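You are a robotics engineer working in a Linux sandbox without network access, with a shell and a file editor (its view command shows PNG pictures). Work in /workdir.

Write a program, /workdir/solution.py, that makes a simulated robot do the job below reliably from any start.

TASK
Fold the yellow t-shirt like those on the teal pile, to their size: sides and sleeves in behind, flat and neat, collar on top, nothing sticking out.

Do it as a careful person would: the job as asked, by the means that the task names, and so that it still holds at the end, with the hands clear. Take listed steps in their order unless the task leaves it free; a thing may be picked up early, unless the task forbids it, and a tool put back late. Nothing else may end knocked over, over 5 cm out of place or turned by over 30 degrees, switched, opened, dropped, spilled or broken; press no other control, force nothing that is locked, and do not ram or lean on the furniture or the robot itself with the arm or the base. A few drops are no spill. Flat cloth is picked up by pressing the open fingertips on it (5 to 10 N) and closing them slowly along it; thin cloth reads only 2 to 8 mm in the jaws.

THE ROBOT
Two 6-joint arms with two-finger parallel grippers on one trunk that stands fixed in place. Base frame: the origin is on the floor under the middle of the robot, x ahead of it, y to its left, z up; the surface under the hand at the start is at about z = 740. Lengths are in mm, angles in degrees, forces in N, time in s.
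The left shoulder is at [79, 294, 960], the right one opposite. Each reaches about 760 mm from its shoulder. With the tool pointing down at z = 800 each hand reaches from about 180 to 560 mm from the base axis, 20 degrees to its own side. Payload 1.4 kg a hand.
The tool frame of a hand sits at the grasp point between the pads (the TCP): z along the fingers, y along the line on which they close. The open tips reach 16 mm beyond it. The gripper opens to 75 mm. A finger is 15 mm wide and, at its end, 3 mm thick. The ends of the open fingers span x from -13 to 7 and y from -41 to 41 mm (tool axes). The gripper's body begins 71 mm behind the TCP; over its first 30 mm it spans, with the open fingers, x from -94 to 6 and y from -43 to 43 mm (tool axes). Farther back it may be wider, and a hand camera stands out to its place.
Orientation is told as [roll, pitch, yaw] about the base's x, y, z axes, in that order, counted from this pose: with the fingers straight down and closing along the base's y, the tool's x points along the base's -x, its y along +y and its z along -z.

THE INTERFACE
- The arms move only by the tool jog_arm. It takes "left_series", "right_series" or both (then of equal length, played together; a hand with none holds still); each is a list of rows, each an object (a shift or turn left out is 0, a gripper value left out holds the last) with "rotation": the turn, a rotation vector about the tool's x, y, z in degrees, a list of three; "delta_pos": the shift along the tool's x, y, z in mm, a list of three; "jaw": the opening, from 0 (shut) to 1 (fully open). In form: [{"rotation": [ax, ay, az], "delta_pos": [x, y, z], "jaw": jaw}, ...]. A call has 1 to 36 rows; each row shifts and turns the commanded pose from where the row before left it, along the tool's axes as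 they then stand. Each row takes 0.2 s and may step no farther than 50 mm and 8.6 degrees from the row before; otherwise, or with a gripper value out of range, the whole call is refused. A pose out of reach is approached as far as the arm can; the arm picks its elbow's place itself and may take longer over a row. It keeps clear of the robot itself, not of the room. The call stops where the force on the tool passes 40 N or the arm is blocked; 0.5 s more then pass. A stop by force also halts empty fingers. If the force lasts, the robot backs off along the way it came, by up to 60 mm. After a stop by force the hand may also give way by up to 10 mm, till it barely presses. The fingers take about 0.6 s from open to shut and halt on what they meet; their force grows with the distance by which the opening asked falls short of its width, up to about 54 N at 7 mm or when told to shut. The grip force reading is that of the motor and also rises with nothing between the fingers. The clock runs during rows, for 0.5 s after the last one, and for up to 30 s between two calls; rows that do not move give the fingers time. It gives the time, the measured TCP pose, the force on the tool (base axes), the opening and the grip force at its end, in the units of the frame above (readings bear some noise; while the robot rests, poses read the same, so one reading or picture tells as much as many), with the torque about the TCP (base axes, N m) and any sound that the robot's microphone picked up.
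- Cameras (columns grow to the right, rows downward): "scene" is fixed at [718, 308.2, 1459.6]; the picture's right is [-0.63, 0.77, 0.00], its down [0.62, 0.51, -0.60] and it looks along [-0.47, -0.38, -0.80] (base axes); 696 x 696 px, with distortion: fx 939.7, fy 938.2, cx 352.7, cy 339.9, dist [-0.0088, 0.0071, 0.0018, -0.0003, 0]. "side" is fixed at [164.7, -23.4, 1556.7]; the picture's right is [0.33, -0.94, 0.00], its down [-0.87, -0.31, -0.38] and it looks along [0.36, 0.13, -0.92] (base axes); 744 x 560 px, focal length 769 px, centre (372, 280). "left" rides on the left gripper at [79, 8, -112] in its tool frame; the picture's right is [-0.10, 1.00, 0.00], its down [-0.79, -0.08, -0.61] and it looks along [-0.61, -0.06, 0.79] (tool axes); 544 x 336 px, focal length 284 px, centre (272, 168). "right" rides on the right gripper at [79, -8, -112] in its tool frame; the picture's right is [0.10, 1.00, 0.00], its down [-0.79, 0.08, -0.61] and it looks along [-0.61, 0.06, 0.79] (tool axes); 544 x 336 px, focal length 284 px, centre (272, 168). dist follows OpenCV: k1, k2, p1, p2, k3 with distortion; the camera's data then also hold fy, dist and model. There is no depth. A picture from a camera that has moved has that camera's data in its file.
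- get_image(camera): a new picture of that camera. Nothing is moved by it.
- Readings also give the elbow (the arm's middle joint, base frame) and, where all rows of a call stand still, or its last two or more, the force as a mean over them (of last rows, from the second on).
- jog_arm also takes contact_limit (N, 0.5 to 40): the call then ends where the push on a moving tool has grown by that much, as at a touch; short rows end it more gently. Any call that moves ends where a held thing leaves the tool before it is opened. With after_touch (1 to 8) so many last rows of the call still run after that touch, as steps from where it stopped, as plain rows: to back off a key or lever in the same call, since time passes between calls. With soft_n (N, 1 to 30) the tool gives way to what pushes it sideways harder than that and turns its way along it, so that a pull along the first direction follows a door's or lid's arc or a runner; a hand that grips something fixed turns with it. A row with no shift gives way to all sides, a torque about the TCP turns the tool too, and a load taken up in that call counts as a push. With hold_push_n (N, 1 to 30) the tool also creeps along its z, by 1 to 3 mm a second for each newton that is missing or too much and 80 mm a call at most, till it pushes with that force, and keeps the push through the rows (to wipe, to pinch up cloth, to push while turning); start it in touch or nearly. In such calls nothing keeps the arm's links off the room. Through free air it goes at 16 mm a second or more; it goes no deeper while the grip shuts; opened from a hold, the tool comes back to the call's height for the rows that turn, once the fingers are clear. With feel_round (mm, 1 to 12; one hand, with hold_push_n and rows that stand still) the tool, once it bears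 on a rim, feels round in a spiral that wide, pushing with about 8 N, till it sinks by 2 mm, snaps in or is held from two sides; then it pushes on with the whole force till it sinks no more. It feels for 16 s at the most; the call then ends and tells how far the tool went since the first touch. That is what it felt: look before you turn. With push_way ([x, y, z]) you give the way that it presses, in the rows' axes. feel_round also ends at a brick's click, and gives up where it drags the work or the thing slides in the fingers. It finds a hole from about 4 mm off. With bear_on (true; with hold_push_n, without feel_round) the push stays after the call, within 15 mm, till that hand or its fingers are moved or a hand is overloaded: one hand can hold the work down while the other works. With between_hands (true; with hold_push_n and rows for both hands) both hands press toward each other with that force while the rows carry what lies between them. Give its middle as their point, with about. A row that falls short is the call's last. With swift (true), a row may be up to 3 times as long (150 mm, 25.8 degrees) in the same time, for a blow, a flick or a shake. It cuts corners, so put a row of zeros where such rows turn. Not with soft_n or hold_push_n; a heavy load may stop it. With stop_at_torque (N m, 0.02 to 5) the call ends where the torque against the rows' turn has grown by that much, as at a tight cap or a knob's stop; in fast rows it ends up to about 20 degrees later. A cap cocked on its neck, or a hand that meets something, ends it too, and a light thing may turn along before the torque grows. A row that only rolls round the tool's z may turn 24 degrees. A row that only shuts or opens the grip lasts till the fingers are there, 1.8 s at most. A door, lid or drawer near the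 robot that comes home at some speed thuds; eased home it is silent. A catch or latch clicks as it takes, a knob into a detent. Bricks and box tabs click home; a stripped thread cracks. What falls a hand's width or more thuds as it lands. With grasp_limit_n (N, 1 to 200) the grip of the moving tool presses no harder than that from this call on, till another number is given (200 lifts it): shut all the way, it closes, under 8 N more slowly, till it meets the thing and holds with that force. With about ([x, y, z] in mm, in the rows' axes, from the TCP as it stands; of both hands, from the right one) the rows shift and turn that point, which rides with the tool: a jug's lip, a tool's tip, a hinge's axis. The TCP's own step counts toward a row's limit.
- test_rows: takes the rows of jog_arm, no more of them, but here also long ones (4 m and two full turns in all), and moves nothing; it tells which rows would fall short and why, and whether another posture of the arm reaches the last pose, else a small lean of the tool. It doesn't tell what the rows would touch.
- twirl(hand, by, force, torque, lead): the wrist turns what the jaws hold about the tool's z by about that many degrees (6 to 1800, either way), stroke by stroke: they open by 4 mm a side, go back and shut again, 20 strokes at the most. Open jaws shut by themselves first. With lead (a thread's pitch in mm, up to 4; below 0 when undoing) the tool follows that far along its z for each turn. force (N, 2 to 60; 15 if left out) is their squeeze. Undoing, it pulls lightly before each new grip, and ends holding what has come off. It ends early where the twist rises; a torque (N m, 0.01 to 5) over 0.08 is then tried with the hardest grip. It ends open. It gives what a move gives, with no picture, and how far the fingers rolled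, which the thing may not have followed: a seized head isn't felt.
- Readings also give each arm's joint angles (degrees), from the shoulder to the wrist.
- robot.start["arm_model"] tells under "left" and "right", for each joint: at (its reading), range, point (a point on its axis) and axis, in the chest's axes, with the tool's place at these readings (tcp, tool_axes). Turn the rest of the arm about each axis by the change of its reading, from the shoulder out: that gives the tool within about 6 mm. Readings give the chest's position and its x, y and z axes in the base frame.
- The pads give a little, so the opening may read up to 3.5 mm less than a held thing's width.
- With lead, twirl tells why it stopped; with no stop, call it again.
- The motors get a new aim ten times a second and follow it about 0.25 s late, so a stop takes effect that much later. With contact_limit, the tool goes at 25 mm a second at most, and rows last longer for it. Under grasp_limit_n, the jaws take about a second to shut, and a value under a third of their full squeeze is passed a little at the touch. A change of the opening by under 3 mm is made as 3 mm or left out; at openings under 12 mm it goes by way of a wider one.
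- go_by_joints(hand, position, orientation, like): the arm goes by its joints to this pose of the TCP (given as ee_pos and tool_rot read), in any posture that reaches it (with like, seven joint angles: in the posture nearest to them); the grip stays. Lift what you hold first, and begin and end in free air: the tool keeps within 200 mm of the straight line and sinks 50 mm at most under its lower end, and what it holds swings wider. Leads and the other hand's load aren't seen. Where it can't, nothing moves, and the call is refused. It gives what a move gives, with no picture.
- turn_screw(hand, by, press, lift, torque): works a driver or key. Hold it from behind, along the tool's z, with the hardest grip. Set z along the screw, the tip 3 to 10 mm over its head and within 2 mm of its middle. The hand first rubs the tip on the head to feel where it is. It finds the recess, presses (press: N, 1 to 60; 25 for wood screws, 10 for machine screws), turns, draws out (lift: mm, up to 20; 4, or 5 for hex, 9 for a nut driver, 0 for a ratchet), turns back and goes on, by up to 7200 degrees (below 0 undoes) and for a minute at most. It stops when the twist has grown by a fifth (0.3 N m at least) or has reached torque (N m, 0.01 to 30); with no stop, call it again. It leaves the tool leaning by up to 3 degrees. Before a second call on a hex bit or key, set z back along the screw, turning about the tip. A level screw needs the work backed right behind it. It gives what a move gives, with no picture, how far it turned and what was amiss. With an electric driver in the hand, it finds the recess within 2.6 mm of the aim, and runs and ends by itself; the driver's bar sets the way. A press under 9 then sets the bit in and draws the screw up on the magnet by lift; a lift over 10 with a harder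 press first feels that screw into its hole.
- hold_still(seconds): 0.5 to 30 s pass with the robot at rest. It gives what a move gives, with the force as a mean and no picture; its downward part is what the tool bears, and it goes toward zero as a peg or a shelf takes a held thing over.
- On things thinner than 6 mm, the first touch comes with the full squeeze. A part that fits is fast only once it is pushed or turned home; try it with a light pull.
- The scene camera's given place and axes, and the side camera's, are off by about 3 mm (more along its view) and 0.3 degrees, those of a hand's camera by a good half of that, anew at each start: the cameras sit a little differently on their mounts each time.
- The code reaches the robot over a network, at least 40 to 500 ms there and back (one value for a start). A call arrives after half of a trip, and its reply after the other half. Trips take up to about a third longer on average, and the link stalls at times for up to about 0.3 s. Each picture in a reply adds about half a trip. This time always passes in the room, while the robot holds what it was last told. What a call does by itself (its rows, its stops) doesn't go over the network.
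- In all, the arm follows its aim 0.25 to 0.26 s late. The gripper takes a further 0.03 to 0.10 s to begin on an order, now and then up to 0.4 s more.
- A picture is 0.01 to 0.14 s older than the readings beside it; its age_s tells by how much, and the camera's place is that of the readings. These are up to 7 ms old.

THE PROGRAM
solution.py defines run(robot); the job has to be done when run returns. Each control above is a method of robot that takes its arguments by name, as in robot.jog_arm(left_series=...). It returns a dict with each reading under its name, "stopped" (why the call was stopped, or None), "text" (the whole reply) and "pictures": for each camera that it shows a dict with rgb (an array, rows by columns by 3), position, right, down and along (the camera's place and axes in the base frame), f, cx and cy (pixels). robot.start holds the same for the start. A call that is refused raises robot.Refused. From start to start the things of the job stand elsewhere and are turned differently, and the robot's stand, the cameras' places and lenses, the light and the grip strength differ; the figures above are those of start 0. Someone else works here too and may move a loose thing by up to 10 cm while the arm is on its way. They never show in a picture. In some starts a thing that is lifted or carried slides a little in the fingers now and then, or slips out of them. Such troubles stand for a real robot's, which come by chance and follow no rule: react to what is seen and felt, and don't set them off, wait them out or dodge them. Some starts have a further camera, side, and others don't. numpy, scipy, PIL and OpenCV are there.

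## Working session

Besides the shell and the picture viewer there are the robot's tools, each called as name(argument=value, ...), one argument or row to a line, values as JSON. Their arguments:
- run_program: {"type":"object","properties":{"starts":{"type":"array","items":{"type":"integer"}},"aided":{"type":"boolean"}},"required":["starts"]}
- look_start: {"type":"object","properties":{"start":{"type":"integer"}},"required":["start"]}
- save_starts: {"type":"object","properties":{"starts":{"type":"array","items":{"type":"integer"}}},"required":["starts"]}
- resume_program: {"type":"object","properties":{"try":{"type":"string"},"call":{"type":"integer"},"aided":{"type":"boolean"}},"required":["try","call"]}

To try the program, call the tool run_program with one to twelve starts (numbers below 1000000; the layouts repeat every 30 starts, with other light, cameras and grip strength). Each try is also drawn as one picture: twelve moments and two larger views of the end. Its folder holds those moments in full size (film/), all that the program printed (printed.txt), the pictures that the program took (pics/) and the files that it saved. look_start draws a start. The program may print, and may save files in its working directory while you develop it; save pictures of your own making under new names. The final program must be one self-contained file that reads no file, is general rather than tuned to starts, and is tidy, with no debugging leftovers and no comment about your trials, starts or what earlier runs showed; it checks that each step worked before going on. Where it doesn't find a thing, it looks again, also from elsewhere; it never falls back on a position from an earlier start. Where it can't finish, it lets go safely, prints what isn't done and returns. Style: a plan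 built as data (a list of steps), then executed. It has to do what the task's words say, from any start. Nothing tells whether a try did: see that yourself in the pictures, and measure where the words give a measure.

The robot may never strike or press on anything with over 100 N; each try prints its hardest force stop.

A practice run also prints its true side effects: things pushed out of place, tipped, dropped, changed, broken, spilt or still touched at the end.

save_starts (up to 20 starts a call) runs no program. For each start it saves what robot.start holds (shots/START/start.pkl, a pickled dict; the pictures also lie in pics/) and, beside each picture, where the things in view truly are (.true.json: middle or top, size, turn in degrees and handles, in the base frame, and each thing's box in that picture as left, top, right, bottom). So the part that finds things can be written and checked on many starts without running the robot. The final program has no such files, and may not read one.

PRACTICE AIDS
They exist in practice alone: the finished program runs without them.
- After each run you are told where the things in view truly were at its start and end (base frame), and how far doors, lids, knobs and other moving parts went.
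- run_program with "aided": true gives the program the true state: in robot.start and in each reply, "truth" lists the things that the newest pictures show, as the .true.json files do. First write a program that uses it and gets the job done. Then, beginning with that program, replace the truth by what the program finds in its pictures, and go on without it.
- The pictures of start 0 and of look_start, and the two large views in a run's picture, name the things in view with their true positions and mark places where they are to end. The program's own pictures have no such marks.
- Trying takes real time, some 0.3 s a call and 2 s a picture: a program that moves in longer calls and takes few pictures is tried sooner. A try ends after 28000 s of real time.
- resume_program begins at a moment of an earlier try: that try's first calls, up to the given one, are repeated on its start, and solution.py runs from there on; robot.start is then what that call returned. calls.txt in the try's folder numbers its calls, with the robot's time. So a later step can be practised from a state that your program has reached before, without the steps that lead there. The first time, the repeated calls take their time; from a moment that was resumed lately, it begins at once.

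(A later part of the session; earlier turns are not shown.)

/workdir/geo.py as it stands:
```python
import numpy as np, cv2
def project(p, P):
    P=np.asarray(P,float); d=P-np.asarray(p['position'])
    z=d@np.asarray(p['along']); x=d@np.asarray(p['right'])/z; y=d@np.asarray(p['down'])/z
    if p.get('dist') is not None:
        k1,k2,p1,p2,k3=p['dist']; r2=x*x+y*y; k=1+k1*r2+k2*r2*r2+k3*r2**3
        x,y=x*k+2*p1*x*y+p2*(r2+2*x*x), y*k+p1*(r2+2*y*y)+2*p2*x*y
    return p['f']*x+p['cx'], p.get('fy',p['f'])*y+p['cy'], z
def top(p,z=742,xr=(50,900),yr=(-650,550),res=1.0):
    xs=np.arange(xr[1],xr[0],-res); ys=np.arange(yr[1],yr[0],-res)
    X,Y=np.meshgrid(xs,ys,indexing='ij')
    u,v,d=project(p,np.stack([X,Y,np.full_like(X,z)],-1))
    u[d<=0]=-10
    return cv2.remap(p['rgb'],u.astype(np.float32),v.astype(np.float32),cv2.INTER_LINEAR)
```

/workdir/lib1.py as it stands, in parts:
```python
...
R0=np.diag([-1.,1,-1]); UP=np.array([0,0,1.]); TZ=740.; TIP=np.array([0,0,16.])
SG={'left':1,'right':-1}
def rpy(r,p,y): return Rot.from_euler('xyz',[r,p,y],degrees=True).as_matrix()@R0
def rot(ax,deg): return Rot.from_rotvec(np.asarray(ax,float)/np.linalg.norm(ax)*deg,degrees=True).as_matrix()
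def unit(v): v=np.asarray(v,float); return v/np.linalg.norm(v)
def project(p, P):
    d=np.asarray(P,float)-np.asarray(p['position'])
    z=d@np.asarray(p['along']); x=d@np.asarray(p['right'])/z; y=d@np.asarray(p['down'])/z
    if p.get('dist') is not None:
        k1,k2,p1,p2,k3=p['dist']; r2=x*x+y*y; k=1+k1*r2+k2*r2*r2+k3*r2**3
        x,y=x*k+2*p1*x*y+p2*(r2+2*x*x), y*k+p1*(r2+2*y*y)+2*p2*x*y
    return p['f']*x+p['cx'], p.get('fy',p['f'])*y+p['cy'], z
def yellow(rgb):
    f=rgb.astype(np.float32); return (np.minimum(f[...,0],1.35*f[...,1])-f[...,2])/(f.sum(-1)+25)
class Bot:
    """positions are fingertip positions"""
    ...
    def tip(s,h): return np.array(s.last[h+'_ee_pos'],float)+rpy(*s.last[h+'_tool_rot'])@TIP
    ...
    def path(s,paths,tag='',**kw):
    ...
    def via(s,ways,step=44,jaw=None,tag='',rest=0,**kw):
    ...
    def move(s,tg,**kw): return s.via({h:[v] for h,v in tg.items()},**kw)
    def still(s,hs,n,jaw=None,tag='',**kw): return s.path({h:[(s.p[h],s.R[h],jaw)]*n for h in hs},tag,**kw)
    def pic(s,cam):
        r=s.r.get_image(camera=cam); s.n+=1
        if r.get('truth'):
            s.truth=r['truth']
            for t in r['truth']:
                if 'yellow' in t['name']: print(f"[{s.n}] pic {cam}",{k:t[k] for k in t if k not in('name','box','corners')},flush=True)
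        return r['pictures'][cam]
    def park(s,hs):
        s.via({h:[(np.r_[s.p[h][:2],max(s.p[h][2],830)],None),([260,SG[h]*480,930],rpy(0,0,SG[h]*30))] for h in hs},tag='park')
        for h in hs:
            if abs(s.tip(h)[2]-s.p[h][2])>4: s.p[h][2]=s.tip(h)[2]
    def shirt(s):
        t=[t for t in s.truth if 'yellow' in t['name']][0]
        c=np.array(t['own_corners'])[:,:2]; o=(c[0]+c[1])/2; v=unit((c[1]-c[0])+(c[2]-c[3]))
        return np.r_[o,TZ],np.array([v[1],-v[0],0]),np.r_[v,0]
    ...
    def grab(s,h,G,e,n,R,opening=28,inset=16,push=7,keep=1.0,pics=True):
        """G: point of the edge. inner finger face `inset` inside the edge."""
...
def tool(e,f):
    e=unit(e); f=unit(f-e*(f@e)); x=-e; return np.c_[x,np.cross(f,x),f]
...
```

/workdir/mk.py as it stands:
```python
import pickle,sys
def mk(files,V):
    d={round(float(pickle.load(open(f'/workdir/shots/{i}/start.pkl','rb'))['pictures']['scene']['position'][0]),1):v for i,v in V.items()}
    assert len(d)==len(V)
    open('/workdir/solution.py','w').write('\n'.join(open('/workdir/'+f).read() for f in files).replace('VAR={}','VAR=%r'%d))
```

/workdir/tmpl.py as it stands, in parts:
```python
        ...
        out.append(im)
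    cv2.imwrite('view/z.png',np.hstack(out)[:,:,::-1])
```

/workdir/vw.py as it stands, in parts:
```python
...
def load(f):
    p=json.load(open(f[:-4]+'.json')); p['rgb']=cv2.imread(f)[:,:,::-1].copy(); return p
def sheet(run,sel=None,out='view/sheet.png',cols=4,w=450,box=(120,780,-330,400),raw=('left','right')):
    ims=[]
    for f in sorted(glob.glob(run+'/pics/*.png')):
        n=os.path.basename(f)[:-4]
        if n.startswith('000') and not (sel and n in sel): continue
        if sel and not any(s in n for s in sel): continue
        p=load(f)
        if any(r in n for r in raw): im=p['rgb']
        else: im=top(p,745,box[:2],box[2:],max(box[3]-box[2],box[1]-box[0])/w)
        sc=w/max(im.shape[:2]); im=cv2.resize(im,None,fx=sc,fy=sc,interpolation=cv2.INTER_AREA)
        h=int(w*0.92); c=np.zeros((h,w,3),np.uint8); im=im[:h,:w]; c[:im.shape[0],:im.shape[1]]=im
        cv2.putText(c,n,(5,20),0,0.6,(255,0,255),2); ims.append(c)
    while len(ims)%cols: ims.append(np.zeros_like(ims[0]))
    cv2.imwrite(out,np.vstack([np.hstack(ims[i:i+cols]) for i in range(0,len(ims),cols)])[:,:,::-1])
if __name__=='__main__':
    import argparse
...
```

```bash
cd /workdir; ls runs; for r in runs/*start42 runs/*start72 runs/*start102; do echo $r; cut -c1-300 $r/printed.txt; done
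```

```text
002_start1
005_start12
007_start102
007_start42
007_start72
runs/007_start42
{'order': 'hs', 'opening': 28, 'inset': 16, 'roll': 30, 'eat': 6, 'A': 0.5}
[1 1s t=2.6] park l cmd=[260. 480. 930.] tip=[258.9 475.  928.8] rot=[0.0, 0.2, 30.2] F=[-0.6, -1.6, -0.1] w=75.1 g=0.1 
[1 1s t=2.6] park r cmd=[ 260. -480.  930.] tip=[ 258.9 -478.9  927.5] rot=[-0.2, 0.0, -29.9] F=[0.7, -0.7, 0.0] w=75.1 g=0.0 
[2] pic side {'centre': [458.0, 43.0, 742.0], 'top_z': 748.0, 'own_corners': [[253.0, -108.0, 742.0], [252.0, 193.0, 742.0], [558.0, 274.0, 743.0], [560.0, -187.0, 743.0]], 'lies_open': 1.0, 'neck': [638.0, 44.0, 742.0]}
[3 4s t=6.2] hover l cmd=[273.9 190.6 752. ] tip=[273.6 188.2 752.1] rot=[-0.3, -0.3, 0.4] F=[-2.6, 1.5, 1.8] w=28.3 g=0.0 
[4] pic left {'centre': [458.0, 43.0, 742.0], 'top_z': 748.0, 'own_corners': [[253.0, -108.0, 742.0], [252.0, 193.0, 742.0], [558.0, 274.0, 743.0], [560.0, -187.0, 743.0]], 'lies_open': 1.0, 'neck': [638.0, 44.0, 742.0]}
edge [0.5 0.5 0.5 0.5 0.5 0.5 0.5 0.5 0.5 1.  1.  1.  1. ]
[5 7s t=8.2] aim -1.5 l cmd=[273.9 189.1 745.9] tip=[273.5 188.  745.2] rot=[-0.2, -0.1, 0.5] F=[-1.1, 1.2, 3.2] w=28.3 g=0.0 
[6 15s t=9.9] press l cmd=[273.9 189.1 745.9] tip=[273.5 187.  741.9] rot=[-0.3, -0.1, 0.4] F=[-0.6, 1.4, 7.7] w=28.3 g=0.1 
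[7] pic left {'centre': [458.0, 43.0, 742.0], 'top_z': 749.0, 'own_corners': [[253.0, -108.0, 742.0], [255.0, 190.0, 749.0], [558.0, 274.0, 743.0], [560.0, -187.0, 743.0]], 'lies_open': 1.0, 'neck': [638.0, 44.0, 742.0]}
edge [-1.5 -1.  -1.  -0.5 -0.5  0.   0.   0.5  0.5  0.5  1.   1.   1. ]
inset is 14.0
[8 48s t=18.0] pinch l cmd=[274.  177.1 745.9] tip=[272.8 179.6 741.6] rot=[0.4, 0.2, 0.2] F=[0.2, 2.9, 10.9] w=1.8 g=30.9 
[9] pic left {'centre': [455.0, 47.0, 742.0], 'top_z': 753.0, 'own_corners': [[248.0, -101.0, 742.0], [259.0, 185.0, 753.0], [559.0, 275.0, 742.0], [553.0, -185.0, 743.0]], 'lies_open': 1.0, 'neck': [635.0, 44.0, 742.0]}
[10 65s t=21.7] arc l cmd=[274.4  69.1 753.6] tip=[273.1  69.2 753.7] rot=[29.6, -0.2, 0.3] F=[-2.5, 6.3, 1.3] w=1.6 g=30.0 
[11] pic left {'centre': [451.0, 36.0, 744.0], 'top_z': 766.0, 'own_corners': [[248.0, -102.0, 742.0], [263.0, 64.0, 761.0], [513.0, 251.0, 742.0], [554.0, -184.0, 742.0]], 'lies_open': 0.91, 'neck': [633.0, 47.0, 742.0]}
[12 76s t=23.9] open l cmd=[274.4  69.1 753.6] tip=[273.3  68.1 753. ] rot=[29.8, 0.0, 0.2] F=[-0.7, 1.9, -0.4] w=23.8 g=0.0 
[13 78s t=25.3] off l cmd=[274.5  44.1 793.6] tip=[271.7  48.4 791. ] rot=[30.6, 0.3, 0.1] F=[-1.0, 1.7, -0.3] w=23.8 g=0.0 
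[14 80s t=28.7] park l cmd=[260. 480. 930.] tip=[258.2 479.7 929.9] rot=[0.3, 0.0, 29.9] F=[-2.3, -3.7, -0.9] w=23.8 g=0.1 
[15] pic side {'centre': [451.0, 37.0, 744.0], 'top_z': 765.0, 'own_corners': [[248.0, -102.0, 742.0], [260.0, 67.0, 756.0], [513.0, 252.0, 742.0], [554.0, -184.0, 742.0]], 'lies_open': 0.92, 'neck': [633.0, 47.0, 742.0]}
[16 83s t=32.6] hover l cmd=[463.2 231.6 752. ] tip=[462.  229.8 755.5] rot=[-0.5, -0.2, 32.4] F=[-6.6, 2.1, 1.9] w=27.7 g=0.0 
[17] pic left {'centre': [451.0, 37.0, 744.0], 'top_z': 765.0, 'own_corners': [[248.0, -102.0, 742.0], [260.0, 67.0, 756.0], [513.0, 252.0, 742.0], [554.0, -184.0, 742.0]], 'lies_open': 0.92, 'neck': [633.0, 47.0, 742.0]}
edge [-19.5 -19.  -19.  -18.5 -18.  -17.5 -17.5 -17.  -16.5 -16.5 -16.  -15.5
 -15.5]
[18 86s t=34.5] aim -15.0 l cmd=[471.3 219.  742.5] tip=[469.6 217.8 743. ] rot=[-0.4, 0.1, 32.4] F=[-5.0, 0.9, 2.7] w=27.7 g=0.0 
[19 93s t=36.3] press l cmd=[471.3 219.  742.5] tip=[470.4 217.5 741.4] rot=[-0.4, 0.1, 32.4] F=[-2.6, 0.0, 5.4] w=27.7 g=0.0 
[20] pic left {'centre': [451.0, 37.0, 744.0], 'top_z': 765.0, 'own_corners': [[248.0, -102.0, 742.0], [260.0, 67.0, 756.0], [514.0, 249.0, 742.0], [554.0, -184.0, 742.0]], 'lies_open': 0.92, 'neck': [633.0, 46.0, 742.0]}
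edge [-8.5 -8.5 -8.  -8.  -7.5 -7.  -7.  -6.5 -6.  -6.  -5.5 -5.  -4.5]
inset is 7.0
[21 124s t=44.4] pinch l cmd=[477.8 208.9 742.5] tip=[476.4 209.7 740.7] rot=[-0.7, 0.5, 32.8] F=[-4.3, 2.5, 8.6] w=1.4 g=24.1 
[22] pic left {'centre': [451.0, 37.0, 744.0], 'top_z': 765.0, 'own_corners': [[248.0, -102.0, 742.0], [260.0, 67.0, 756.0], [510.0, 247.0, 750.0], [554.0, -184.0, 742.0]], 'lies_open': 0.92, 'neck': [633.0, 47.0, 742.0]}
[23 149s t=50.5] arc l cmd=[478.7 -22.1 752.7] tip=[483.8 -23.3 747.2] rot=[0.1, -23.5, -31.8] F=[-5.7, 4.3, 2.3] w=1.4 g=24.4 
[24] pic left {'centre': [452.0, 12.0, 746.0], 'top_z': 783.0, 'own_corners': [[250.0, -104.0, 742.0], [262.0, 64.0, 756.0], [497.0, -3.0, 766.0], [555.0, -185.0, 741.0]], 'lies_open': 0.75, 'neck': [633.0, 45.0, 742.0]}
[25 178s t=57.3] open l cmd=[478.7 -22.1 752.7] tip=[484.4 -24.2 747.8] rot=[0.1, -23.5, -31.8] F=[-1.4, 1.4, 1.9] w=24.5 g=0.1 
[26 183s t=58.7] off l cmd=[478.8 -47.1 792.7] tip=[476.9 -47.6 779.8] rot=[-0.3, -22.2, -32.3] F=[-7.1, 7.6, 0.5] w=24.5 g=0.0 
[27 185s t=62.7] park l cmd=[260. 480. 930.] tip=[257.8 476.1 911.9] rot=[-0.5, -0.4, 29.9] F=[-3.1, -2.7, -2.0] w=24.5 g=0.0 
[28] pic side {'centre': [450.0, 5.0, 745.0], 'top_z': 778.0, 'own_corners': [[245.0, -106.0, 742.0], [263.0, 64.0, 756.0], [494.0, -8.0, 769.0], [549.0, -196.0, 742.0]], 'lies_open': 0.77, 'neck': [630.0, 34.0, 742.0]}
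[29] pic scene {'centre': [450.0, 5.0, 745.0], 'top_z': 778.0, 'own_corners': [[245.0, -106.0, 742.0], [263.0, 64.0, 756.0], [494.0, -8.0, 769.0], [549.0, -196.0, 742.0]], 'lies_open': 0.77, 'neck': [630.0, 34.0, 742.0]}
runs/007_start72
{'order': 's', 'opening': 28, 'inset': 16, 'roll': 30, 'eat': 6, 'A': 0.25}
[1 2s t=2.4] park l cmd=[260. 480. 930.] tip=[259.2 477.6 929.7] rot=[0.2, 0.0, 29.8] F=[-1.7, -1.7, -3.3] w=75.0 g=0.0 
[1 2s t=2.4] park r cmd=[ 260. -480.  930.] tip=[ 257.2 -475.5  929.4] rot=[-0.3, 0.3, -29.9] F=[-3.0, 2.7, -2.0] w=75.0 g=0.0 
[2] pic side {'centre': [458.0, 43.0, 742.0], 'top_z': 748.0, 'own_corners': [[253.0, -108.0, 742.0], [252.0, 193.0, 742.0], [558.0, 274.0, 743.0], [560.0, -187.0, 743.0]], 'lies_open': 1.0, 'neck': [638.0, 44.0, 742.0]}
[3 4s t=5.6] hover l cmd=[487.8 240.5 752. ] tip=[488.8 239.9 756.8] rot=[-0.5, -0.1, 32.5] F=[-4.8, 2.2, 1.7] w=27.8 g=0.1 
[4] pic left {'centre': [458.0, 43.0, 742.0], 'top_z': 748.0, 'own_corners': [[253.0, -108.0, 742.0], [252.0, 193.0, 742.0], [558.0, 274.0, 743.0], [560.0, -187.0, 743.0]], 'lies_open': 1.0, 'neck': [638.0, 44.0, 742.0]}
edge [0. 0. 0. 0. 0. 0. 0. 0. 0. 0. 0. 0. 0.]
[5 6s t=6.7] aim -2.0 l cmd=[488.9 238.8 741.2] tip=[488.8 238.7 744.9] rot=[-0.4, 0.1, 32.5] F=[0.3, 1.0, 1.9] w=27.8 g=0.0 
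[6 13s t=8.1] press l cmd=[488.9 238.8 741.2] tip=[489.5 238.8 741.6] rot=[-0.5, -0.1, 32.5] F=[-0.4, 0.9, 3.7] w=27.6 g=0.1 
[7] pic left {'centre': [458.0, 43.0, 742.0], 'top_z': 748.0, 'own_corners': [[253.0, -108.0, 742.0], [252.0, 193.0, 742.0], [558.0, 274.0, 743.0], [560.0, -187.0, 743.0]], 'lies_open': 1.0, 'neck': [638.0, 44.0, 742.0]}
edge [0.5 0.5 0.5 0.5 0.5 0.5 1.  0.5 0.5 1.  0.5 1.  1. ]
inset is 14.5
[8 29s t=11.0] pinch l cmd=[495.4 228.7 741.2] tip=[494.9 230.8 740.6] rot=[-0.7, 0.1, 32.6] F=[-1.9, 1.6, 8.6] w=2.1 g=59.6 
[9] pic left {'centre': [457.0, 46.0, 742.0], 'top_z': 751.0, 'own_corners': [[255.0, -108.0, 742.0], [251.0, 193.0, 742.0], [548.0, 275.0, 745.0], [561.0, -183.0, 742.0]], 'lies_open': 1.0, 'neck': [636.0, 49.0, 742.0]}
[10 52s t=15.9] arc l cmd=[496.2  23.2 752.6] tip=[502.4  26.  750.3] rot=[0.2, -23.8, -31.5] F=[-5.4, 5.0, 2.9] w=1.8 g=58.6 
[11] pic left {'centre': [460.0, 17.0, 744.0], 'top_z': 771.0, 'own_corners': [[256.0, -107.0, 742.0], [258.0, 109.0, 747.0], [511.0, 63.0, 768.0], [561.0, -186.0, 742.0]], 'lies_open': 0.8, 'neck': [637.0, 45.0, 742.0]}
[12 58s t=17.4] open l cmd=[496.2  23.2 752.6] tip=[501.9  24.1 749. ] rot=[-0.2, -23.7, -31.6] F=[-1.0, 1.1, 3.2] w=23.9 g=0.1 
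[13 62s t=18.5] off l cmd=[496.3  -1.8 792.6] tip=[ 4.957e+02 -4.000e-01  7.798e+02] rot=[-0.3, -22.5, -32.4] F=[-5.2, 3.5, 0.3] w=23.9 g=0.0 
[14 66s t=21.9] park l cmd=[260. 480. 930.] tip=[258.7 476.4 913.7] rot=[-0.3, -0.1, 29.9] F=[-0.8, -0.2, -2.3] w=23.9 g=0.2 
[15] pic side {'centre': [464.0, 19.0, 745.0], 'top_z': 770.0, 'own_corners': [[261.0, -106.0, 742.0], [261.0, 109.0, 747.0], [513.0, 70.0, 764.0], [563.0, -186.0, 742.0]], 'lies_open': 0.81, 'neck': [641.0, 44.0, 742.0]}
[16] pic scene {'centre': [464.0, 19.0, 745.0], 'top_z': 770.0, 'own_corners': [[261.0, -106.0, 742.0], [261.0, 109.0, 747.0], [513.0, 70.0, 764.0], [563.0, -186.0, 742.0]], 'lies_open': 0.81, 'neck': [641.0, 44.0, 742.0]}
runs/007_start102
{'order': 's', 'opening': 36, 'inset': 24, 'roll': 30, 'eat': 8, 'A': 0.6}
[1 1s t=2.6] park l cmd=[260. 480. 930.] tip=[259.5 480.2 929.2] rot=[0.3, -0.1, 29.9] F=[-2.7, -3.4, -1.6] w=75.0 g=0.2 
[1 1s t=2.6] park r cmd=[ 260. -480.  930.] tip=[ 260.  -478.4  930.2] rot=[-0.4, -0.3, -30.0] F=[-1.4, 2.9, -1.3] w=75.0 g=0.1 
[2] pic side {'centre': [458.0, 43.0, 742.0], 'top_z': 748.0, 'own_corners': [[253.0, -108.0, 742.0], [252.0, 193.0, 742.0], [558.0, 274.0, 743.0], [560.0, -187.0, 743.0]], 'lies_open': 1.0, 'neck': [638.0, 44.0, 742.0]}
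[3 4s t=6.0] hover l cmd=[517.9 255.1 752. ] tip=[520.8 255.  757.4] rot=[-0.4, -0.2, 32.6] F=[-0.3, 0.5, 0.9] w=36.0 g=0.1 
[4] pic left {'centre': [458.0, 43.0, 742.0], 'top_z': 748.0, 'own_corners': [[253.0, -108.0, 742.0], [252.0, 193.0, 742.0], [558.0, 274.0, 743.0], [560.0, -187.0, 743.0]], 'lies_open': 1.0, 'neck': [638.0, 44.0, 742.0]}
edge [6. 6. 6. 6. 6. 6. 6. 6. 6. 6. 6. 6. 6.]
[5 6s t=7.2] aim 0.0 l cmd=[517.9 255.1 740.6] tip=[519.1 254.9 744.7] rot=[-0.3, 0.0, 32.6] F=[1.8, 0.3, 1.2] w=36.0 g=0.0 
[6 12s t=8.8] press l cmd=[517.9 255.1 740.6] tip=[519.4 254.3 742. ] rot=[-0.3, 0.0, 32.5] F=[-0.9, 0.1, 4.2] w=36.0 g=0.2 
[7] pic left {'centre': [458.0, 43.0, 742.0], 'top_z': 748.0, 'own_corners': [[253.0, -108.0, 742.0], [252.0, 193.0, 742.0], [558.0, 274.0, 743.0], [560.0, -187.0, 743.0]], 'lies_open': 1.0, 'neck': [638.0, 44.0, 742.0]}
edge [5.5 5.5 6.  6.  6.  6.  6.  6.  6.  6.  6.  6.  6. ]
inset is 24.0
[8 31s t=12.4] pinch l cmd=[526.5 241.6 740.6] tip=[528.  243.7 740.7] rot=[-0.7, -0.2, 32.8] F=[-1.9, 1.5, 7.7] w=2.7 g=58.9 
[9] pic left {'centre': [458.0, 47.0, 742.0], 'top_z': 754.0, 'own_corners': [[256.0, -107.0, 742.0], [251.0, 194.0, 742.0], [553.0, 272.0, 749.0], [562.0, -182.0, 742.0]], 'lies_open': 1.0, 'neck': [637.0, 50.0, 742.0]}
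[10 61s t=18.2] arc l cmd=[527.5   4.4 752.7] tip=[534.6   5.1 750.7] rot=[0.1, -23.7, -31.6] F=[-8.6, 4.7, 4.3] w=2.7 g=59.7 
[11] pic left {'centre': [466.0, 8.0, 745.0], 'top_z': 771.0, 'own_corners': [[258.0, -106.0, 742.0], [264.0, 90.0, 748.0], [567.0, -3.0, 769.0], [561.0, -193.0, 741.0]], 'lies_open': 0.77, 'neck': [645.0, 35.0, 742.0]}
[12 72s t=20.6] open l cmd=[527.5   4.4 752.7] tip=[536.7   5.9 753.1] rot=[0.3, -23.9, -31.1] F=[-0.1, -0.6, 0.8] w=23.7 g=0.0 
[13 75s t=21.7] off l cmd=[527.6 -20.6 792.7] tip=[529.3 -19.6 777.9] rot=[-0.1, -22.4, -32.4] F=[-9.6, 6.6, 1.7] w=23.7 g=0.1 
[14 78s t=25.4] park l cmd=[260. 480. 930.] tip=[262.  477.9 912.1] rot=[-0.1, 0.1, 30.0] F=[-3.4, -3.7, -1.7] w=23.7 g=0.1 
[15] pic side {'centre': [466.0, 8.0, 744.0], 'top_z': 770.0, 'own_corners': [[259.0, -106.0, 742.0], [265.0, 90.0, 748.0], [558.0, -31.0, 754.0], [562.0, -193.0, 742.0]], 'lies_open': 0.78, 'neck': [645.0, 34.0, 742.0]}
[16] pic scene {'centre': [466.0, 8.0, 744.0], 'top_z': 770.0, 'own_corners': [[259.0, -106.0, 742.0], [265.0, 90.0, 748.0], [558.0, -31.0, 754.0], [562.0, -193.0, 742.0]], 'lies_open': 0.78, 'neck': [645.0, 34.0, 742.0]}
```

```bash
cd /workdir; cat > ms.py <<'E'
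import sys,glob,os,numpy as np,cv2
from vw import *
def tile(f,w,box,raw):
    p=load(f); n=os.path.basename(f)[:-4]
    if 'left' in n or 'right' in n: im=p['rgb'][0:250,147:397]
    elif any(r in n for r in raw): im=p['rgb']
    else: im=top(p,748,box[:2],box[2:],max(box[3]-box[2],box[1]-box[0])/w)
    sc=w/max(im.shape[:2]); im=cv2.resize(im,None,fx=sc,fy=sc,interpolation=cv2.INTER_AREA if sc<1 else cv2.INTER_CUBIC)
    c=np.zeros((w,w,3),np.uint8); im=im[:w,:w]; c[:im.shape[0],:im.shape[1]]=im
    cv2.putText(c,f.split('/')[1].split('start')[1]+' '+n,(5,18),0,0.55,(255,0,255),2); return c
if __name__=='__main__':
    import argparse
    a=argparse.ArgumentParser(); a.add_argument('runs'); a.add_argument('-s',nargs='*'); a.add_argument('-l',type=int,default=0); a.add_argument('-i',nargs='*',type=int); a.add_argument('-c',type=int,default=0); a.add_argument('-w',type=int,default=400); a.add_argument('-b',nargs=4,type=int,default=(190,730,-240,300)); a.add_argument('-r',nargs='*',default=())
    a=a.parse_args(); rows=[]
    for r in sorted(glob.glob('runs/'+a.runs+'*'),key=lambda r:(r.split('_')[0],int(''.join(c for c in r.split('start')[1].split('_')[0] if c.isdigit())))):
        fs=[f for f in sorted(glob.glob(r+'/pics/*.png')) if not os.path.basename(f).startswith('000') and (not a.s or any(s in os.path.basename(f) for s in a.s))]
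        if a.i: fs=[fs[i] for i in a.i if -len(fs)<=i<len(fs)]
        rows.append([tile(f,a.w,a.b,a.r) for f in fs[-a.l:]])
    if a.c:
        t=sum(rows,[]); rows=[t[i:i+a.c] for i in range(0,len(t),a.c)]
    n=max(map(len,rows))
    cv2.imwrite('view/z.png',np.vstack([np.hstack(r+[np.zeros((a.w,a.w,3),np.uint8)]*(n-len(r))) for r in rows])[:,:,::-1])
E
python3 ms.py 007 -l 5 -w 380
```

```text
(no output)
```

View /workdir/view/z.png

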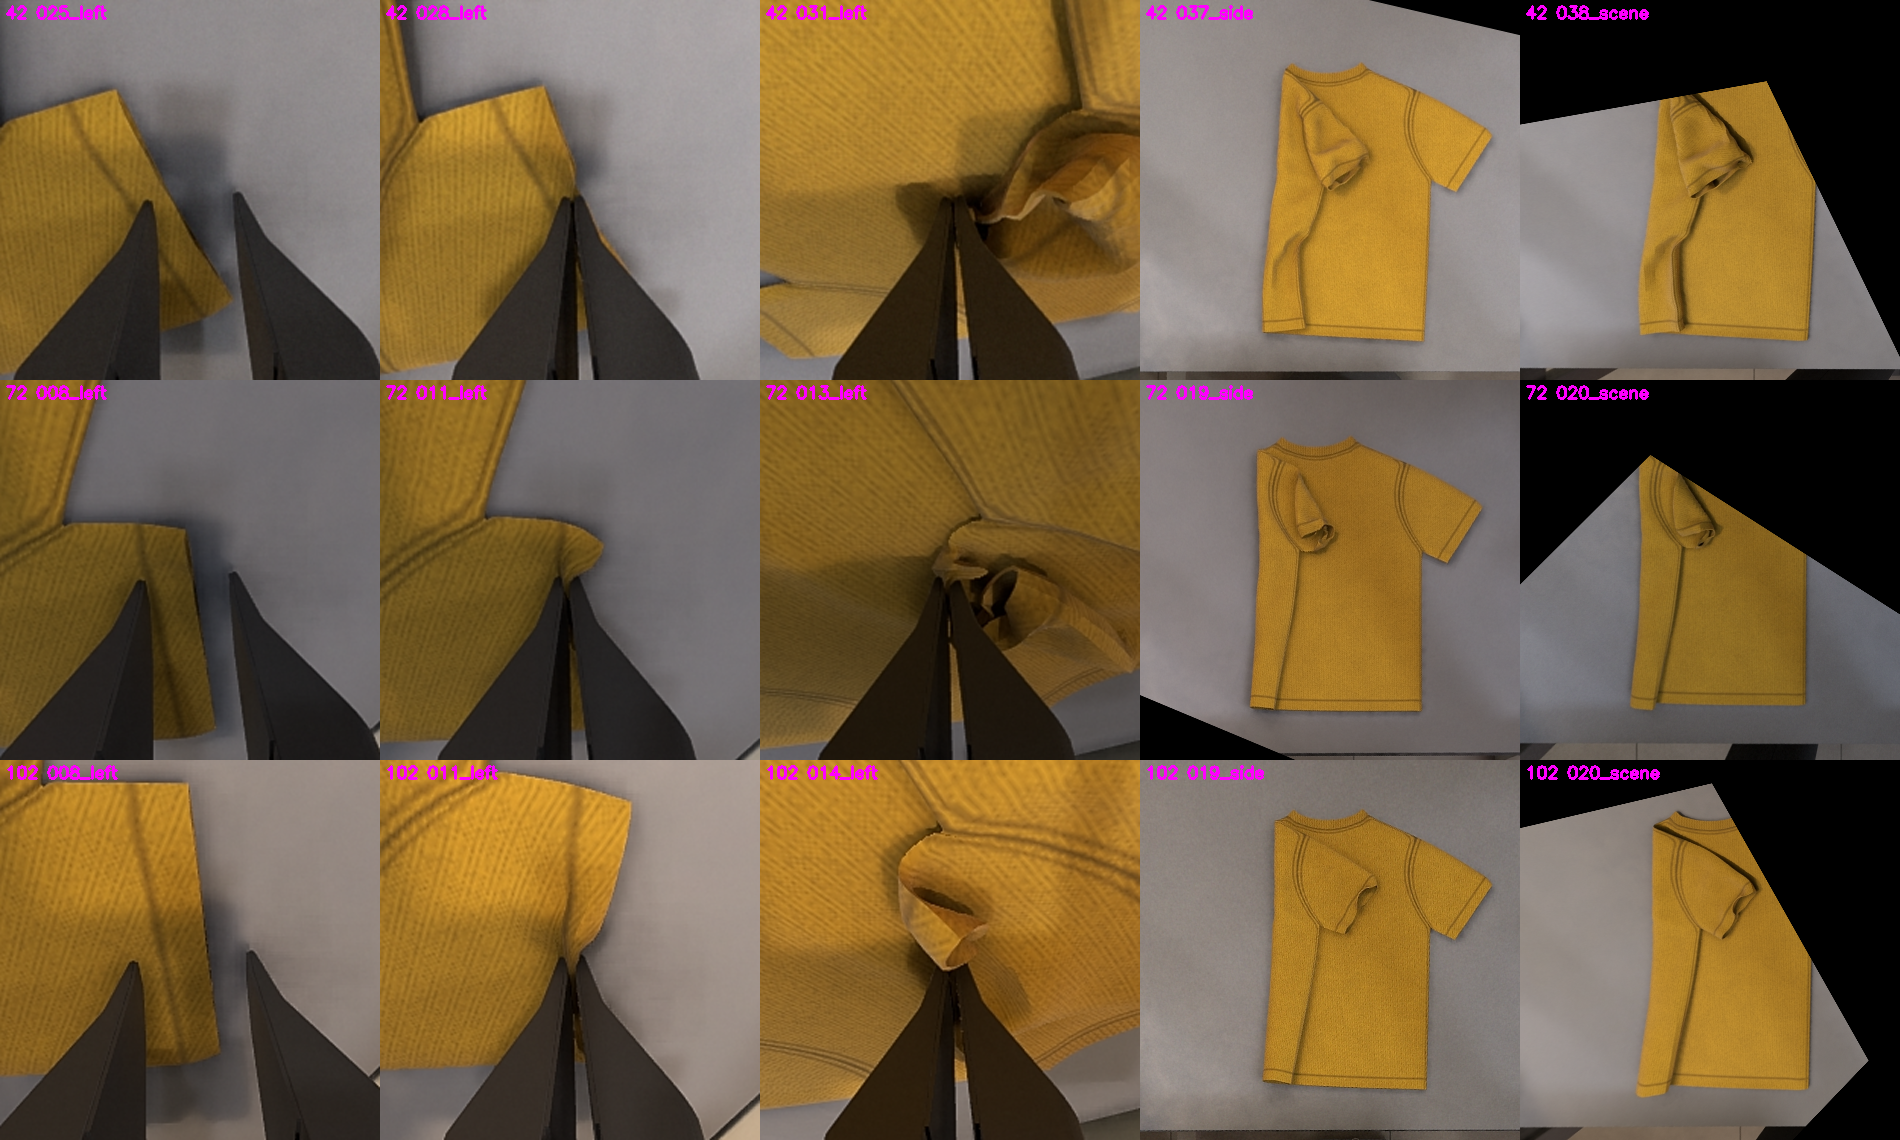

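```bash
cd /workdir; python3 - <<'E'
s=open('lib1.py').read()
s=s.replace("SG={'left':1,'right':-1}","SG={'left':1,'right':-1}\nLOG=open('log.txt','w')\ndef print(*a,flush=True):\n    LOG.write(' '.join(map(str,a))+'\\n'); LOG.flush()")
open('lib1.py','w').write(s)
E
cat > e3.py <<'E'
VAR={}
def down(b,h): return [float(x) for x in b.R[h].T@-UP]
def unload(b,hs,dz=26,lat=None):
    b.move({h:(b.p[h]+UP*dz+(0 if lat is None else lat),None) for h in hs},tag='unload',step=13)
    for h in hs: b.p[h][2]=b.tip(h)[2]+3
def drag(b,fr,goal):
    o,u,v=fr; R={h:tool(u,-UP) for h in SG}
    P={h:o+110*u+105*SG[h]*v for h in SG}
    b.via({h:[(P[h]+UP*60,R[h]),(P[h]+UP*8,R[h])] for h in SG},jaw=40,tag='hover')
    b.still(SG,4,tag='press',hold_push_n=4)
    Q={h:np.r_[goal,TZ]+np.array([110,105*SG[h],0]) for h in SG}
    b.move({h:(np.r_[Q[h][:2],b.p[h][2]],rpy(0,0,0)) for h in SG},step=10,tag='drag',hold_push_n=4)
    unload(b,SG,40)
def sleeve(b,h,fr,k):
    o,u,v=fr; n=v*SG[h]; a=o+215*u+186*n; c=o+295*u+237*n; e=unit(c-a); m=np.cross(UP,e)*SG[h]; G=a+(c-a)*k['A']
    b.grab(h,G,e,m,tool(e,-UP),k['opening'],k['inset'],pics=False)
    t=(G-o)@n; p0=b.p[h].copy(); z0=b.tip(h)[2]
    unload(b,[h],30,-n*6)
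    r=t-90-k['eat']; out=[]; N=12; pw=k['pw']
    for i in range(2,N+1):
        th=np.pi*i/N; c,sn=np.cos(th),np.sin(th); q=(abs(c)**pw+abs(sn)**pw)**(-1/pw)
        ee=rot(u,SG[h]*np.degrees(th))@e
        R=tool(ee,-UP)@rot([0,1,0],-18*i/N)
        out.append((np.r_[(p0+n*(r*q*c-r)+u*k['ds']*min(1,2*i/N))[:2],z0+r*k['top']*q*sn+k['zend']*i/N],R))
    b.via({h:out},tag='arc',step=30)
    b.path({h:[(b.p[h],b.R[h],22)]},tag='open')
    b.via({h:[(b.p[h]+UP*15-n*15,None),(b.p[h]+UP*70-n*20,None)]},tag='off',step=25)
def mask(b):
    p=b.pic('side'); X,Y=np.meshgrid(np.arange(150,760,1.),np.arange(-300,330,1.),indexing='ij')
    u,v,_=project(p,np.dstack([X,Y,np.full_like(X,746)]))
    m=cv2.remap(yellow(p['rgb']),u.astype('f'),v.astype('f'),cv2.INTER_LINEAR)>0.2
    c=max(cv2.findContours(m.astype('u1'),cv2.RETR_EXTERNAL,cv2.CHAIN_APPROX_NONE)[0],key=cv2.contourArea)[:,0]
    return np.c_[c[:,1]+150.,c[:,0]-300.]
def strip(c):
    x0,x1=c[:,0].min(),c[:,0].max(); mid=c[(c[:,0]>x0+40)&(c[:,0]<x1-55)]; cl=np.polyfit(mid[:,0],mid[:,1],1)
    sd=mid[:,1]>np.polyval(cl,mid[:,0]); L=np.polyfit(*mid[sd].T,1); Rr=np.polyfit(*mid[~sd].T,1); cl=(L+Rr)/2
    u=unit([1,cl[0],0]); v=np.cross(UP,u); o=np.array([0,cl[1],TZ]); s=(c-o[:2])@u[:2]; t=(c-o[:2])@v[:2]
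    s0=np.median(s[(abs(t)<40)&(s<s.mean())]); o=o+s0*u; s-=s0
    w=lambda a:(round(t[abs(s-a)<3].max()),round(t[abs(s-a)<3].min()))
    tips=[(round(s[q].max()),round(t[q][s[q].argmax()])) for q in (t>0,t<0)]
    print('STRIP',np.round(o[:2]),round(np.degrees(np.arctan(cl[0])),1),'w',[w(a) for a in (20,120,220,340)],'tips',tips)
    return o,u,v,s,t
def half(b,k):
    o,u,v,s,t=strip(mask(b)); L=s.max(); sg=L-k['back']; P={}; R={}; M={}
    for h in SG:
        n=v*SG[h]; tt=(t*SG[h])[abs(s-(L-45))<3].max(); e=rot(UP,-SG[h]*k['yaw'])@u; M[h]=np.cross(UP,e)*SG[h]
        P[h]=o+sg*u+n*(tt-k['tin']); R[h]=tool(e,-UP)@rot([0,1,0],-k['tilt'])
    op=k['op2']
    b.via({h:[(P[h]+UP*90-u*100+v*SG[h]*60,R[h]),(P[h]+UP*50,R[h]),(P[h]+UP*20,R[h])] for h in SG},jaw=op,tag='hover')
    b.move({h:(b.p[h]+np.r_[(P[h]-b.tip(h))[:2],TZ+14-b.tip(h)[2]],None) for h in SG},tag='aim')
    pw=[float(np.sin(np.radians(k['tilt']))),0,float(np.cos(np.radians(k['tilt'])))]; print(pw,down(b,'left'))
    b.still(SG,6,tag='press',hold_push_n=7,push_way=pw)
    b.pic('left'); b.pic('right')
    n=int(op//5); b.path({h:[(b.p[h]-M[h]*(op-8)/2*0.5*min(1,i/(n-1)),R[h],max(0,op*(1-i/n))) for i in range(1,n+2)] for h in SG},tag='pinch',hold_push_n=7,push_way=pw)
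    b.pic('left'); b.pic('side')
    p0={h:b.p[h].copy() for h in SG}
    unload(b,SG,45,-u*8)
    r=(sg-(L-sg-k['over']))/2; N=14; pw=k['pw2']; out={h:[] for h in SG}
    for i in range(2,N+1):
        th=np.pi*i/N; c,sn=np.cos(th),np.sin(th); q=(abs(c)**pw+abs(sn)**pw)**(-1/pw)
        for h in SG:
            e=rot(UP,-SG[h]*(k['yaw']+(k['yaw1']-k['yaw'])*i/N))@u
            out[h].append((np.r_[(p0[h]+u*(r*q*c-r))[:2],TZ+r*k['top2']*q*sn+k['zend2']*i/N],tool(e,-UP)@rot([0,1,0],-(k['tilt']+(k['tilt1']-k['tilt'])*i/N))))
    b.via({h:out[h][:6] for h in SG},tag='arc1',step=30); b.pic('side'); b.pic('scene')
    b.via({h:out[h][6:9] for h in SG},tag='arc2',step=30); b.pic('scene')
    b.via({h:out[h][9:] for h in SG},tag='arc3',step=30); b.pic('side')
    b.still(SG,1,jaw=26,tag='open')
    b.via({h:[(b.p[h]-b.R[h][:,2]*25,None),(b.p[h]-b.R[h][:,2]*25+UP*50+v*SG[h]*30,None)] for h in SG},tag='off',step=25)
def run(robot):
    b=Bot(robot); k=VAR[round(float(robot.start['pictures']['scene']['position'][0]),1)]; print(k)
    drag(b,b.shirt(),[235,0]); b.park(SG); b.pic('side')
    for h in ('left','right'):
        if h=='left': fr=b.shirt()
        else:
            t=[t for t in b.truth if 'yellow' in t['name']][0]; c=np.array(t['own_corners'])[[0,3]]; c[:,2]=TZ
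            u=rot(UP,np.degrees(np.arctan2(80,306)))@unit(c[1]-c[0]); v=np.cross(UP,u); fr=(c[0]+150.5*v,u,v)
        sleeve(b,h,fr,k); b.park([h])
        if h=='left': b.pic('side')
    half(b,k); b.park(SG); b.pic('side'); b.pic('scene')
E
python3 - <<'E'
import sys; sys.path.insert(0,'/workdir')
from mk import mk
B=dict(opening=36,inset=22,eat=8,A=0.6,ds=0,top=0.92,pw=1.4,zend=18, back=35,yaw=30,yaw1=30,tilt=30,tilt1=30,tin=8,op2=45,over=20,pw2=1.3,top2=0.9,zend2=30)
V={12:{},42:dict(ds=15,yaw=45,yaw1=45),72:dict(A=0.75,yaw=15,yaw1=30),102:dict(top=1.0,pw=1.7,back=30,yaw=55,yaw1=45,tin=14),132:dict(top=0.8,pw=1.4,pw2=1.6),162:dict(A=0.5,ds=10,pw2=1.1),192:dict(ds=-10,top2=0.7,pw2=1.5),222:dict(A=0.9,ds=8,tilt1=42)}
mk(['lib1.py','e3.py'],{i:{**B,**v} for i,v in V.items()})
E
```

```text
(no output)
```

run_program(
  starts=[12,42,72,102,132,162,192,222],
  aided=true,
)

```text
start 12: the program ran to its end; ended at 84 s after 51 calls; force stops 0; side effects: none; picture: runs/008_start12/film.png
truly, at the start (base frame, mm): yellow t-shirt middle [458.0, 43.0, 742.0], its own corners (two of the hem, then the upper outer ends) [[253.0, -108.0, 742.0], [252.0, 193.0, 742.0], [558.0, 274.0, 743.0], [560.0, -187.0, 743.0]], the middle of its top edge [638.0, 44.0, 742.0], 100% lying open; folded teal t-shirt middle [454.0, -393.0, 770.0], turned -81.0 degrees; folded teal t-shirt middle [459.0, -384.0, 750.0], turned -83.0 degrees
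truly, at the end (base frame, mm): yellow t-shirt middle [337.0, 40.0, 758.0], its own corners (two of the hem, then the upper outer ends) [[260.0, -80.0, 754.0], [237.0, 118.0, 743.0], [386.0, 60.0, 777.0], [297.0, 23.0, 755.0]], the middle of its top edge [312.0, 119.0, 752.0], 31% lying open; glazed lid middle [414.0, 545.0, 758.0], turned 0.0 degrees; folded teal t-shirt middle [454.0, -393.0, 770.0], turned -81.0 degrees; folded teal t-shirt middle [459.0, -384.0, 750.0], turned -83.0 degrees; short divider middle [414.0, 725.0, 770.0], turned 0.0 degrees; divider rack middle [414.0, 725.0, 753.0], turned -90.0 degrees; short divider middle [414.0, 757.0, 770.0], turned 0.0 degrees

start 42: the program ran to its end; ended at 99 s after 51 calls; force stops 0; side effects: kid tee is still touched; picture: runs/008_start42/film.png
truly, at the start (base frame, mm): yellow t-shirt middle [458.0, 43.0, 742.0], its own corners (two of the hem, then the upper outer ends) [[253.0, -108.0, 742.0], [252.0, 193.0, 742.0], [558.0, 274.0, 743.0], [560.0, -187.0, 743.0]], the middle of its top edge [638.0, 44.0, 742.0], 100% lying open; folded teal t-shirt middle [454.0, -393.0, 770.0], turned -81.0 degrees; folded teal t-shirt middle [459.0, -384.0, 750.0], turned -83.0 degrees
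truly, at the end (base frame, mm): yellow t-shirt middle [322.0, 10.0, 754.0], its own corners (two of the hem, then the upper outer ends) [[282.0, -129.0, 743.0], [293.0, 151.0, 742.0], [267.0, -45.0, 759.0], [314.0, 40.0, 747.0]], the middle of its top edge [271.0, 39.0, 781.0], 31% lying open; folded teal t-shirt middle [459.0, -384.0, 750.0], turned -83.0 degrees; folded teal t-shirt middle [454.0, -393.0, 770.0], turned -81.0 degrees; glazed lid middle [414.0, 545.0, 758.0], turned 0.0 degrees

start 72: the program ran to its end; ended at 86 s after 51 calls; force stops 0; side effects: none; picture: runs/008_start72/film.png
truly, at the start (base frame, mm): yellow t-shirt middle [458.0, 43.0, 742.0], its own corners (two of the hem, then the upper outer ends) [[253.0, -108.0, 742.0], [252.0, 193.0, 742.0], [558.0, 274.0, 743.0], [560.0, -187.0, 743.0]], the middle of its top edge [638.0, 44.0, 742.0], 100% lying open; folded teal t-shirt middle [454.0, -393.0, 770.0], turned -81.0 degrees; folded teal t-shirt middle [459.0, -384.0, 750.0], turned -83.0 degrees
truly, at the end (base frame, mm): yellow t-shirt middle [338.0, -21.0, 759.0], its own corners (two of the hem, then the upper outer ends) [[204.0, -18.0, 747.0], [322.0, 139.0, 750.0], [302.0, -59.0, 768.0], [319.0, -5.0, 745.0]], the middle of its top edge [361.0, -71.0, 785.0], 32% lying open; glazed lid middle [414.0, 545.0, 758.0], turned 0.0 degrees; folded teal t-shirt middle [454.0, -393.0, 770.0], turned -81.0 degrees; folded teal t-shirt middle [459.0, -384.0, 750.0], turned -83.0 degrees

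start 102: the program ran to its end; ended at 90 s after 51 calls; force stops 0; side effects: none; picture: runs/008_start102/film.png
truly, at the start (base frame, mm): yellow t-shirt middle [458.0, 43.0, 742.0], its own corners (two of the hem, then the upper outer ends) [[253.0, -108.0, 742.0], [252.0, 193.0, 742.0], [558.0, 274.0, 743.0], [560.0, -187.0, 743.0]], the middle of its top edge [638.0, 44.0, 742.0], 100% lying open; folded teal t-shirt middle [454.0, -393.0, 770.0], turned -81.0 degrees; folded teal t-shirt middle [459.0, -384.0, 750.0], turned -83.0 degrees; glazed lid middle [414.0, 545.0, 758.0], turned 0.0 degrees
truly, at the end (base frame, mm): yellow t-shirt middle [360.0, 52.0, 754.0], its own corners (two of the hem, then the upper outer ends) [[267.0, -76.0, 757.0], [203.0, 125.0, 742.0], [397.0, 69.0, 773.0], [512.0, 40.0, 745.0]], the middle of its top edge [326.0, 134.0, 761.0], 44% lying open; glazed lid middle [414.0, 545.0, 758.0], turned 0.0 degrees; folded teal t-shirt middle [454.0, -393.0, 770.0], turned -81.0 degrees; folded teal t-shirt middle [459.0, -384.0, 750.0], turned -83.0 degrees; short divider middle [414.0, 725.0, 770.0], turned 0.0 degrees; divider rack middle [414.0, 725.0, 753.0], turned -90.0 degrees; short divider middle [414.0, 757.0, 770.0], turned 0.0 degrees

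start 132: the program ran to its end; ended at 85 s after 51 calls; force stops 0; side effects: none; picture: runs/008_start132/film.png
truly, at the start (base frame, mm): yellow t-shirt middle [458.0, 43.0, 742.0], its own corners (two of the hem, then the upper outer ends) [[253.0, -108.0, 742.0], [252.0, 193.0, 742.0], [558.0, 274.0, 743.0], [560.0, -187.0, 743.0]], the middle of its top edge [638.0, 44.0, 742.0], 100% lying open; folded teal t-shirt middle [454.0, -393.0, 770.0], turned -81.0 degrees; folded teal t-shirt middle [459.0, -384.0, 750.0], turned -83.0 degrees
truly, at the end (base frame, mm): yellow t-shirt middle [312.0, 6.0, 758.0], its own corners (two of the hem, then the upper outer ends) [[246.0, -56.0, 747.0], [241.0, 62.0, 747.0], [272.0, -60.0, 766.0], [264.0, 37.0, 753.0]], the middle of its top edge [313.0, 2.0, 759.0], 24% lying open; folded teal t-shirt middle [454.0, -393.0, 770.0], turned -81.0 degrees; glazed lid middle [414.0, 545.0, 758.0], turned 0.0 degrees; folded teal t-shirt middle [459.0, -384.0, 750.0], turned -83.0 degrees; short divider middle [414.0, 725.0, 770.0], turned 0.0 degrees; divider rack middle [414.0, 725.0, 753.0], turned -90.0 degrees; short divider middle [414.0, 757.0, 770.0], turned 0.0 degrees

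start 162: the program ran to its end; ended at 89 s after 51 calls; force stops 0; side effects: none; picture: runs/008_start162/film.png
truly, at the start (base frame, mm): yellow t-shirt middle [458.0, 43.0, 742.0], its own corners (two of the hem, then the upper outer ends) [[253.0, -108.0, 742.0], [252.0, 193.0, 742.0], [558.0, 274.0, 743.0], [560.0, -187.0, 743.0]], the middle of its top edge [638.0, 44.0, 742.0], 100% lying open; folded teal t-shirt middle [454.0, -393.0, 770.0], turned -81.0 degrees; folded teal t-shirt middle [459.0, -384.0, 750.0], turned -83.0 degrees
truly, at the end (base frame, mm): yellow t-shirt middle [320.0, 16.0, 757.0], its own corners (two of the hem, then the upper outer ends) [[287.0, -113.0, 743.0], [274.0, 152.0, 743.0], [282.0, -45.0, 761.0], [318.0, 43.0, 745.0]], the middle of its top edge [322.0, 18.0, 771.0], 28% lying open; glazed lid middle [414.0, 545.0, 758.0], turned 0.0 degrees; folded teal t-shirt middle [454.0, -393.0, 770.0], turned -81.0 degrees; folded teal t-shirt middle [459.0, -384.0, 750.0], turned -83.0 degrees; short divider middle [414.0, 725.0, 770.0], turned 0.0 degrees; divider rack middle [414.0, 725.0, 753.0], turned -90.0 degrees; short divider middle [414.0, 757.0, 770.0], turned 0.0 degrees

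start 192: the program ran to its end; ended at 82 s after 51 calls; force stops 0; side effects: none; picture: runs/008_start192/film.png
truly, at the start (base frame, mm): yellow t-shirt middle [458.0, 43.0, 742.0], its own corners (two of the hem, then the upper outer ends) [[253.0, -108.0, 742.0], [252.0, 193.0, 742.0], [558.0, 274.0, 743.0], [560.0, -187.0, 743.0]], the middle of its top edge [638.0, 44.0, 742.0], 100% lying open; folded teal t-shirt middle [454.0, -393.0, 770.0], turned -81.0 degrees; folded teal t-shirt middle [459.0, -384.0, 750.0], turned -83.0 degrees
truly, at the end (base frame, mm): yellow t-shirt middle [329.0, 6.0, 754.0], its own corners (two of the hem, then the upper outer ends) [[243.0, -75.0, 747.0], [241.0, 84.0, 747.0], [300.0, -54.0, 755.0], [312.0, 45.0, 744.0]], the middle of its top edge [344.0, 2.0, 760.0], 28% lying open; folded teal t-shirt middle [454.0, -393.0, 770.0], turned -81.0 degrees; glazed lid middle [414.0, 545.0, 758.0], turned 0.0 degrees; folded teal t-shirt middle [459.0, -384.0, 750.0], turned -83.0 degrees

start 222: the program ran to its end; ended at 85 s after 51 calls; force stops 0; side effects: kid tee is still touched; picture: runs/008_start222/film.png
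truly, at the start (base frame, mm): yellow t-shirt middle [458.0, 43.0, 742.0], its own corners (two of the hem, then the upper outer ends) [[253.0, -108.0, 742.0], [252.0, 193.0, 742.0], [558.0, 274.0, 743.0], [560.0, -187.0, 743.0]], the middle of its top edge [638.0, 44.0, 742.0], 100% lying open; folded teal t-shirt middle [454.0, -393.0, 770.0], turned -81.0 degrees; folded teal t-shirt middle [459.0, -384.0, 750.0], turned -83.0 degrees
truly, at the end (base frame, mm): yellow t-shirt middle [332.0, 18.0, 754.0], its own corners (two of the hem, then the upper outer ends) [[237.0, -58.0, 748.0], [264.0, 152.0, 743.0], [296.0, -20.0, 751.0], [304.0, 55.0, 747.0]], the middle of its top edge [334.0, 38.0, 770.0], 31% lying open; folded teal t-shirt middle [459.0, -384.0, 750.0], turned -83.0 degrees; folded teal t-shirt middle [454.0, -393.0, 770.0], turned -81.0 degrees
```

```bash
cd /workdir; ls runs runs/008_start12; grep -h STRIP runs/008*/log.txt; python3 ms.py 008 -s side -i 0 1 2 5 6 -w 250 -c 8 -b 170 690 -260 260
```

```text
runs:
002_start1
005_start12
007_start102
007_start42
007_start72
008_start102
008_start12
008_start132
008_start162
008_start192
008_start222
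008_start42
008_start72

runs/008_start12:
calls.txt
film
film.png
log.txt
pics
printed.txt
solution.py
STRIP [247.  23.] -3.0 w [(127, -113), (91, -100), (81, -87), (87, -71)] tips [(379, 65), (389, -32)]
STRIP [238.  12.] 0.4 w [(95, -99), (78, -90), (78, -79), (79, -71)] tips [(390, 57), (394, -42)]
STRIP [242.   4.] 2.0 w [(83, -83), (81, -80), (75, -77), (76, -75)] tips [(390, 55), (390, -44)]
STRIP [250.   7.] 1.5 w [(104, -100), (77, -77), (77, -78), (82, -77)] tips [(384, 56), (384, -41)]
STRIP [239.   5.] 2.6 w [(99, -97), (90, -89), (83, -82), (72, -71)] tips [(391, 51), (389, -47)]
STRIP [246.  24.] -1.4 w [(114, -110), (96, -100), (82, -88), (91, -80)] tips [(384, 59), (392, -37)]
STRIP [246.  21.] -1.4 w [(65, -107), (98, -87), (71, -78), (85, -75)] tips [(381, 59), (386, -38)]
STRIP [240.  20.] -0.4 w [(100, -91), (79, -85), (81, -80), (81, -76)] tips [(387, 56), (390, -41)]
```

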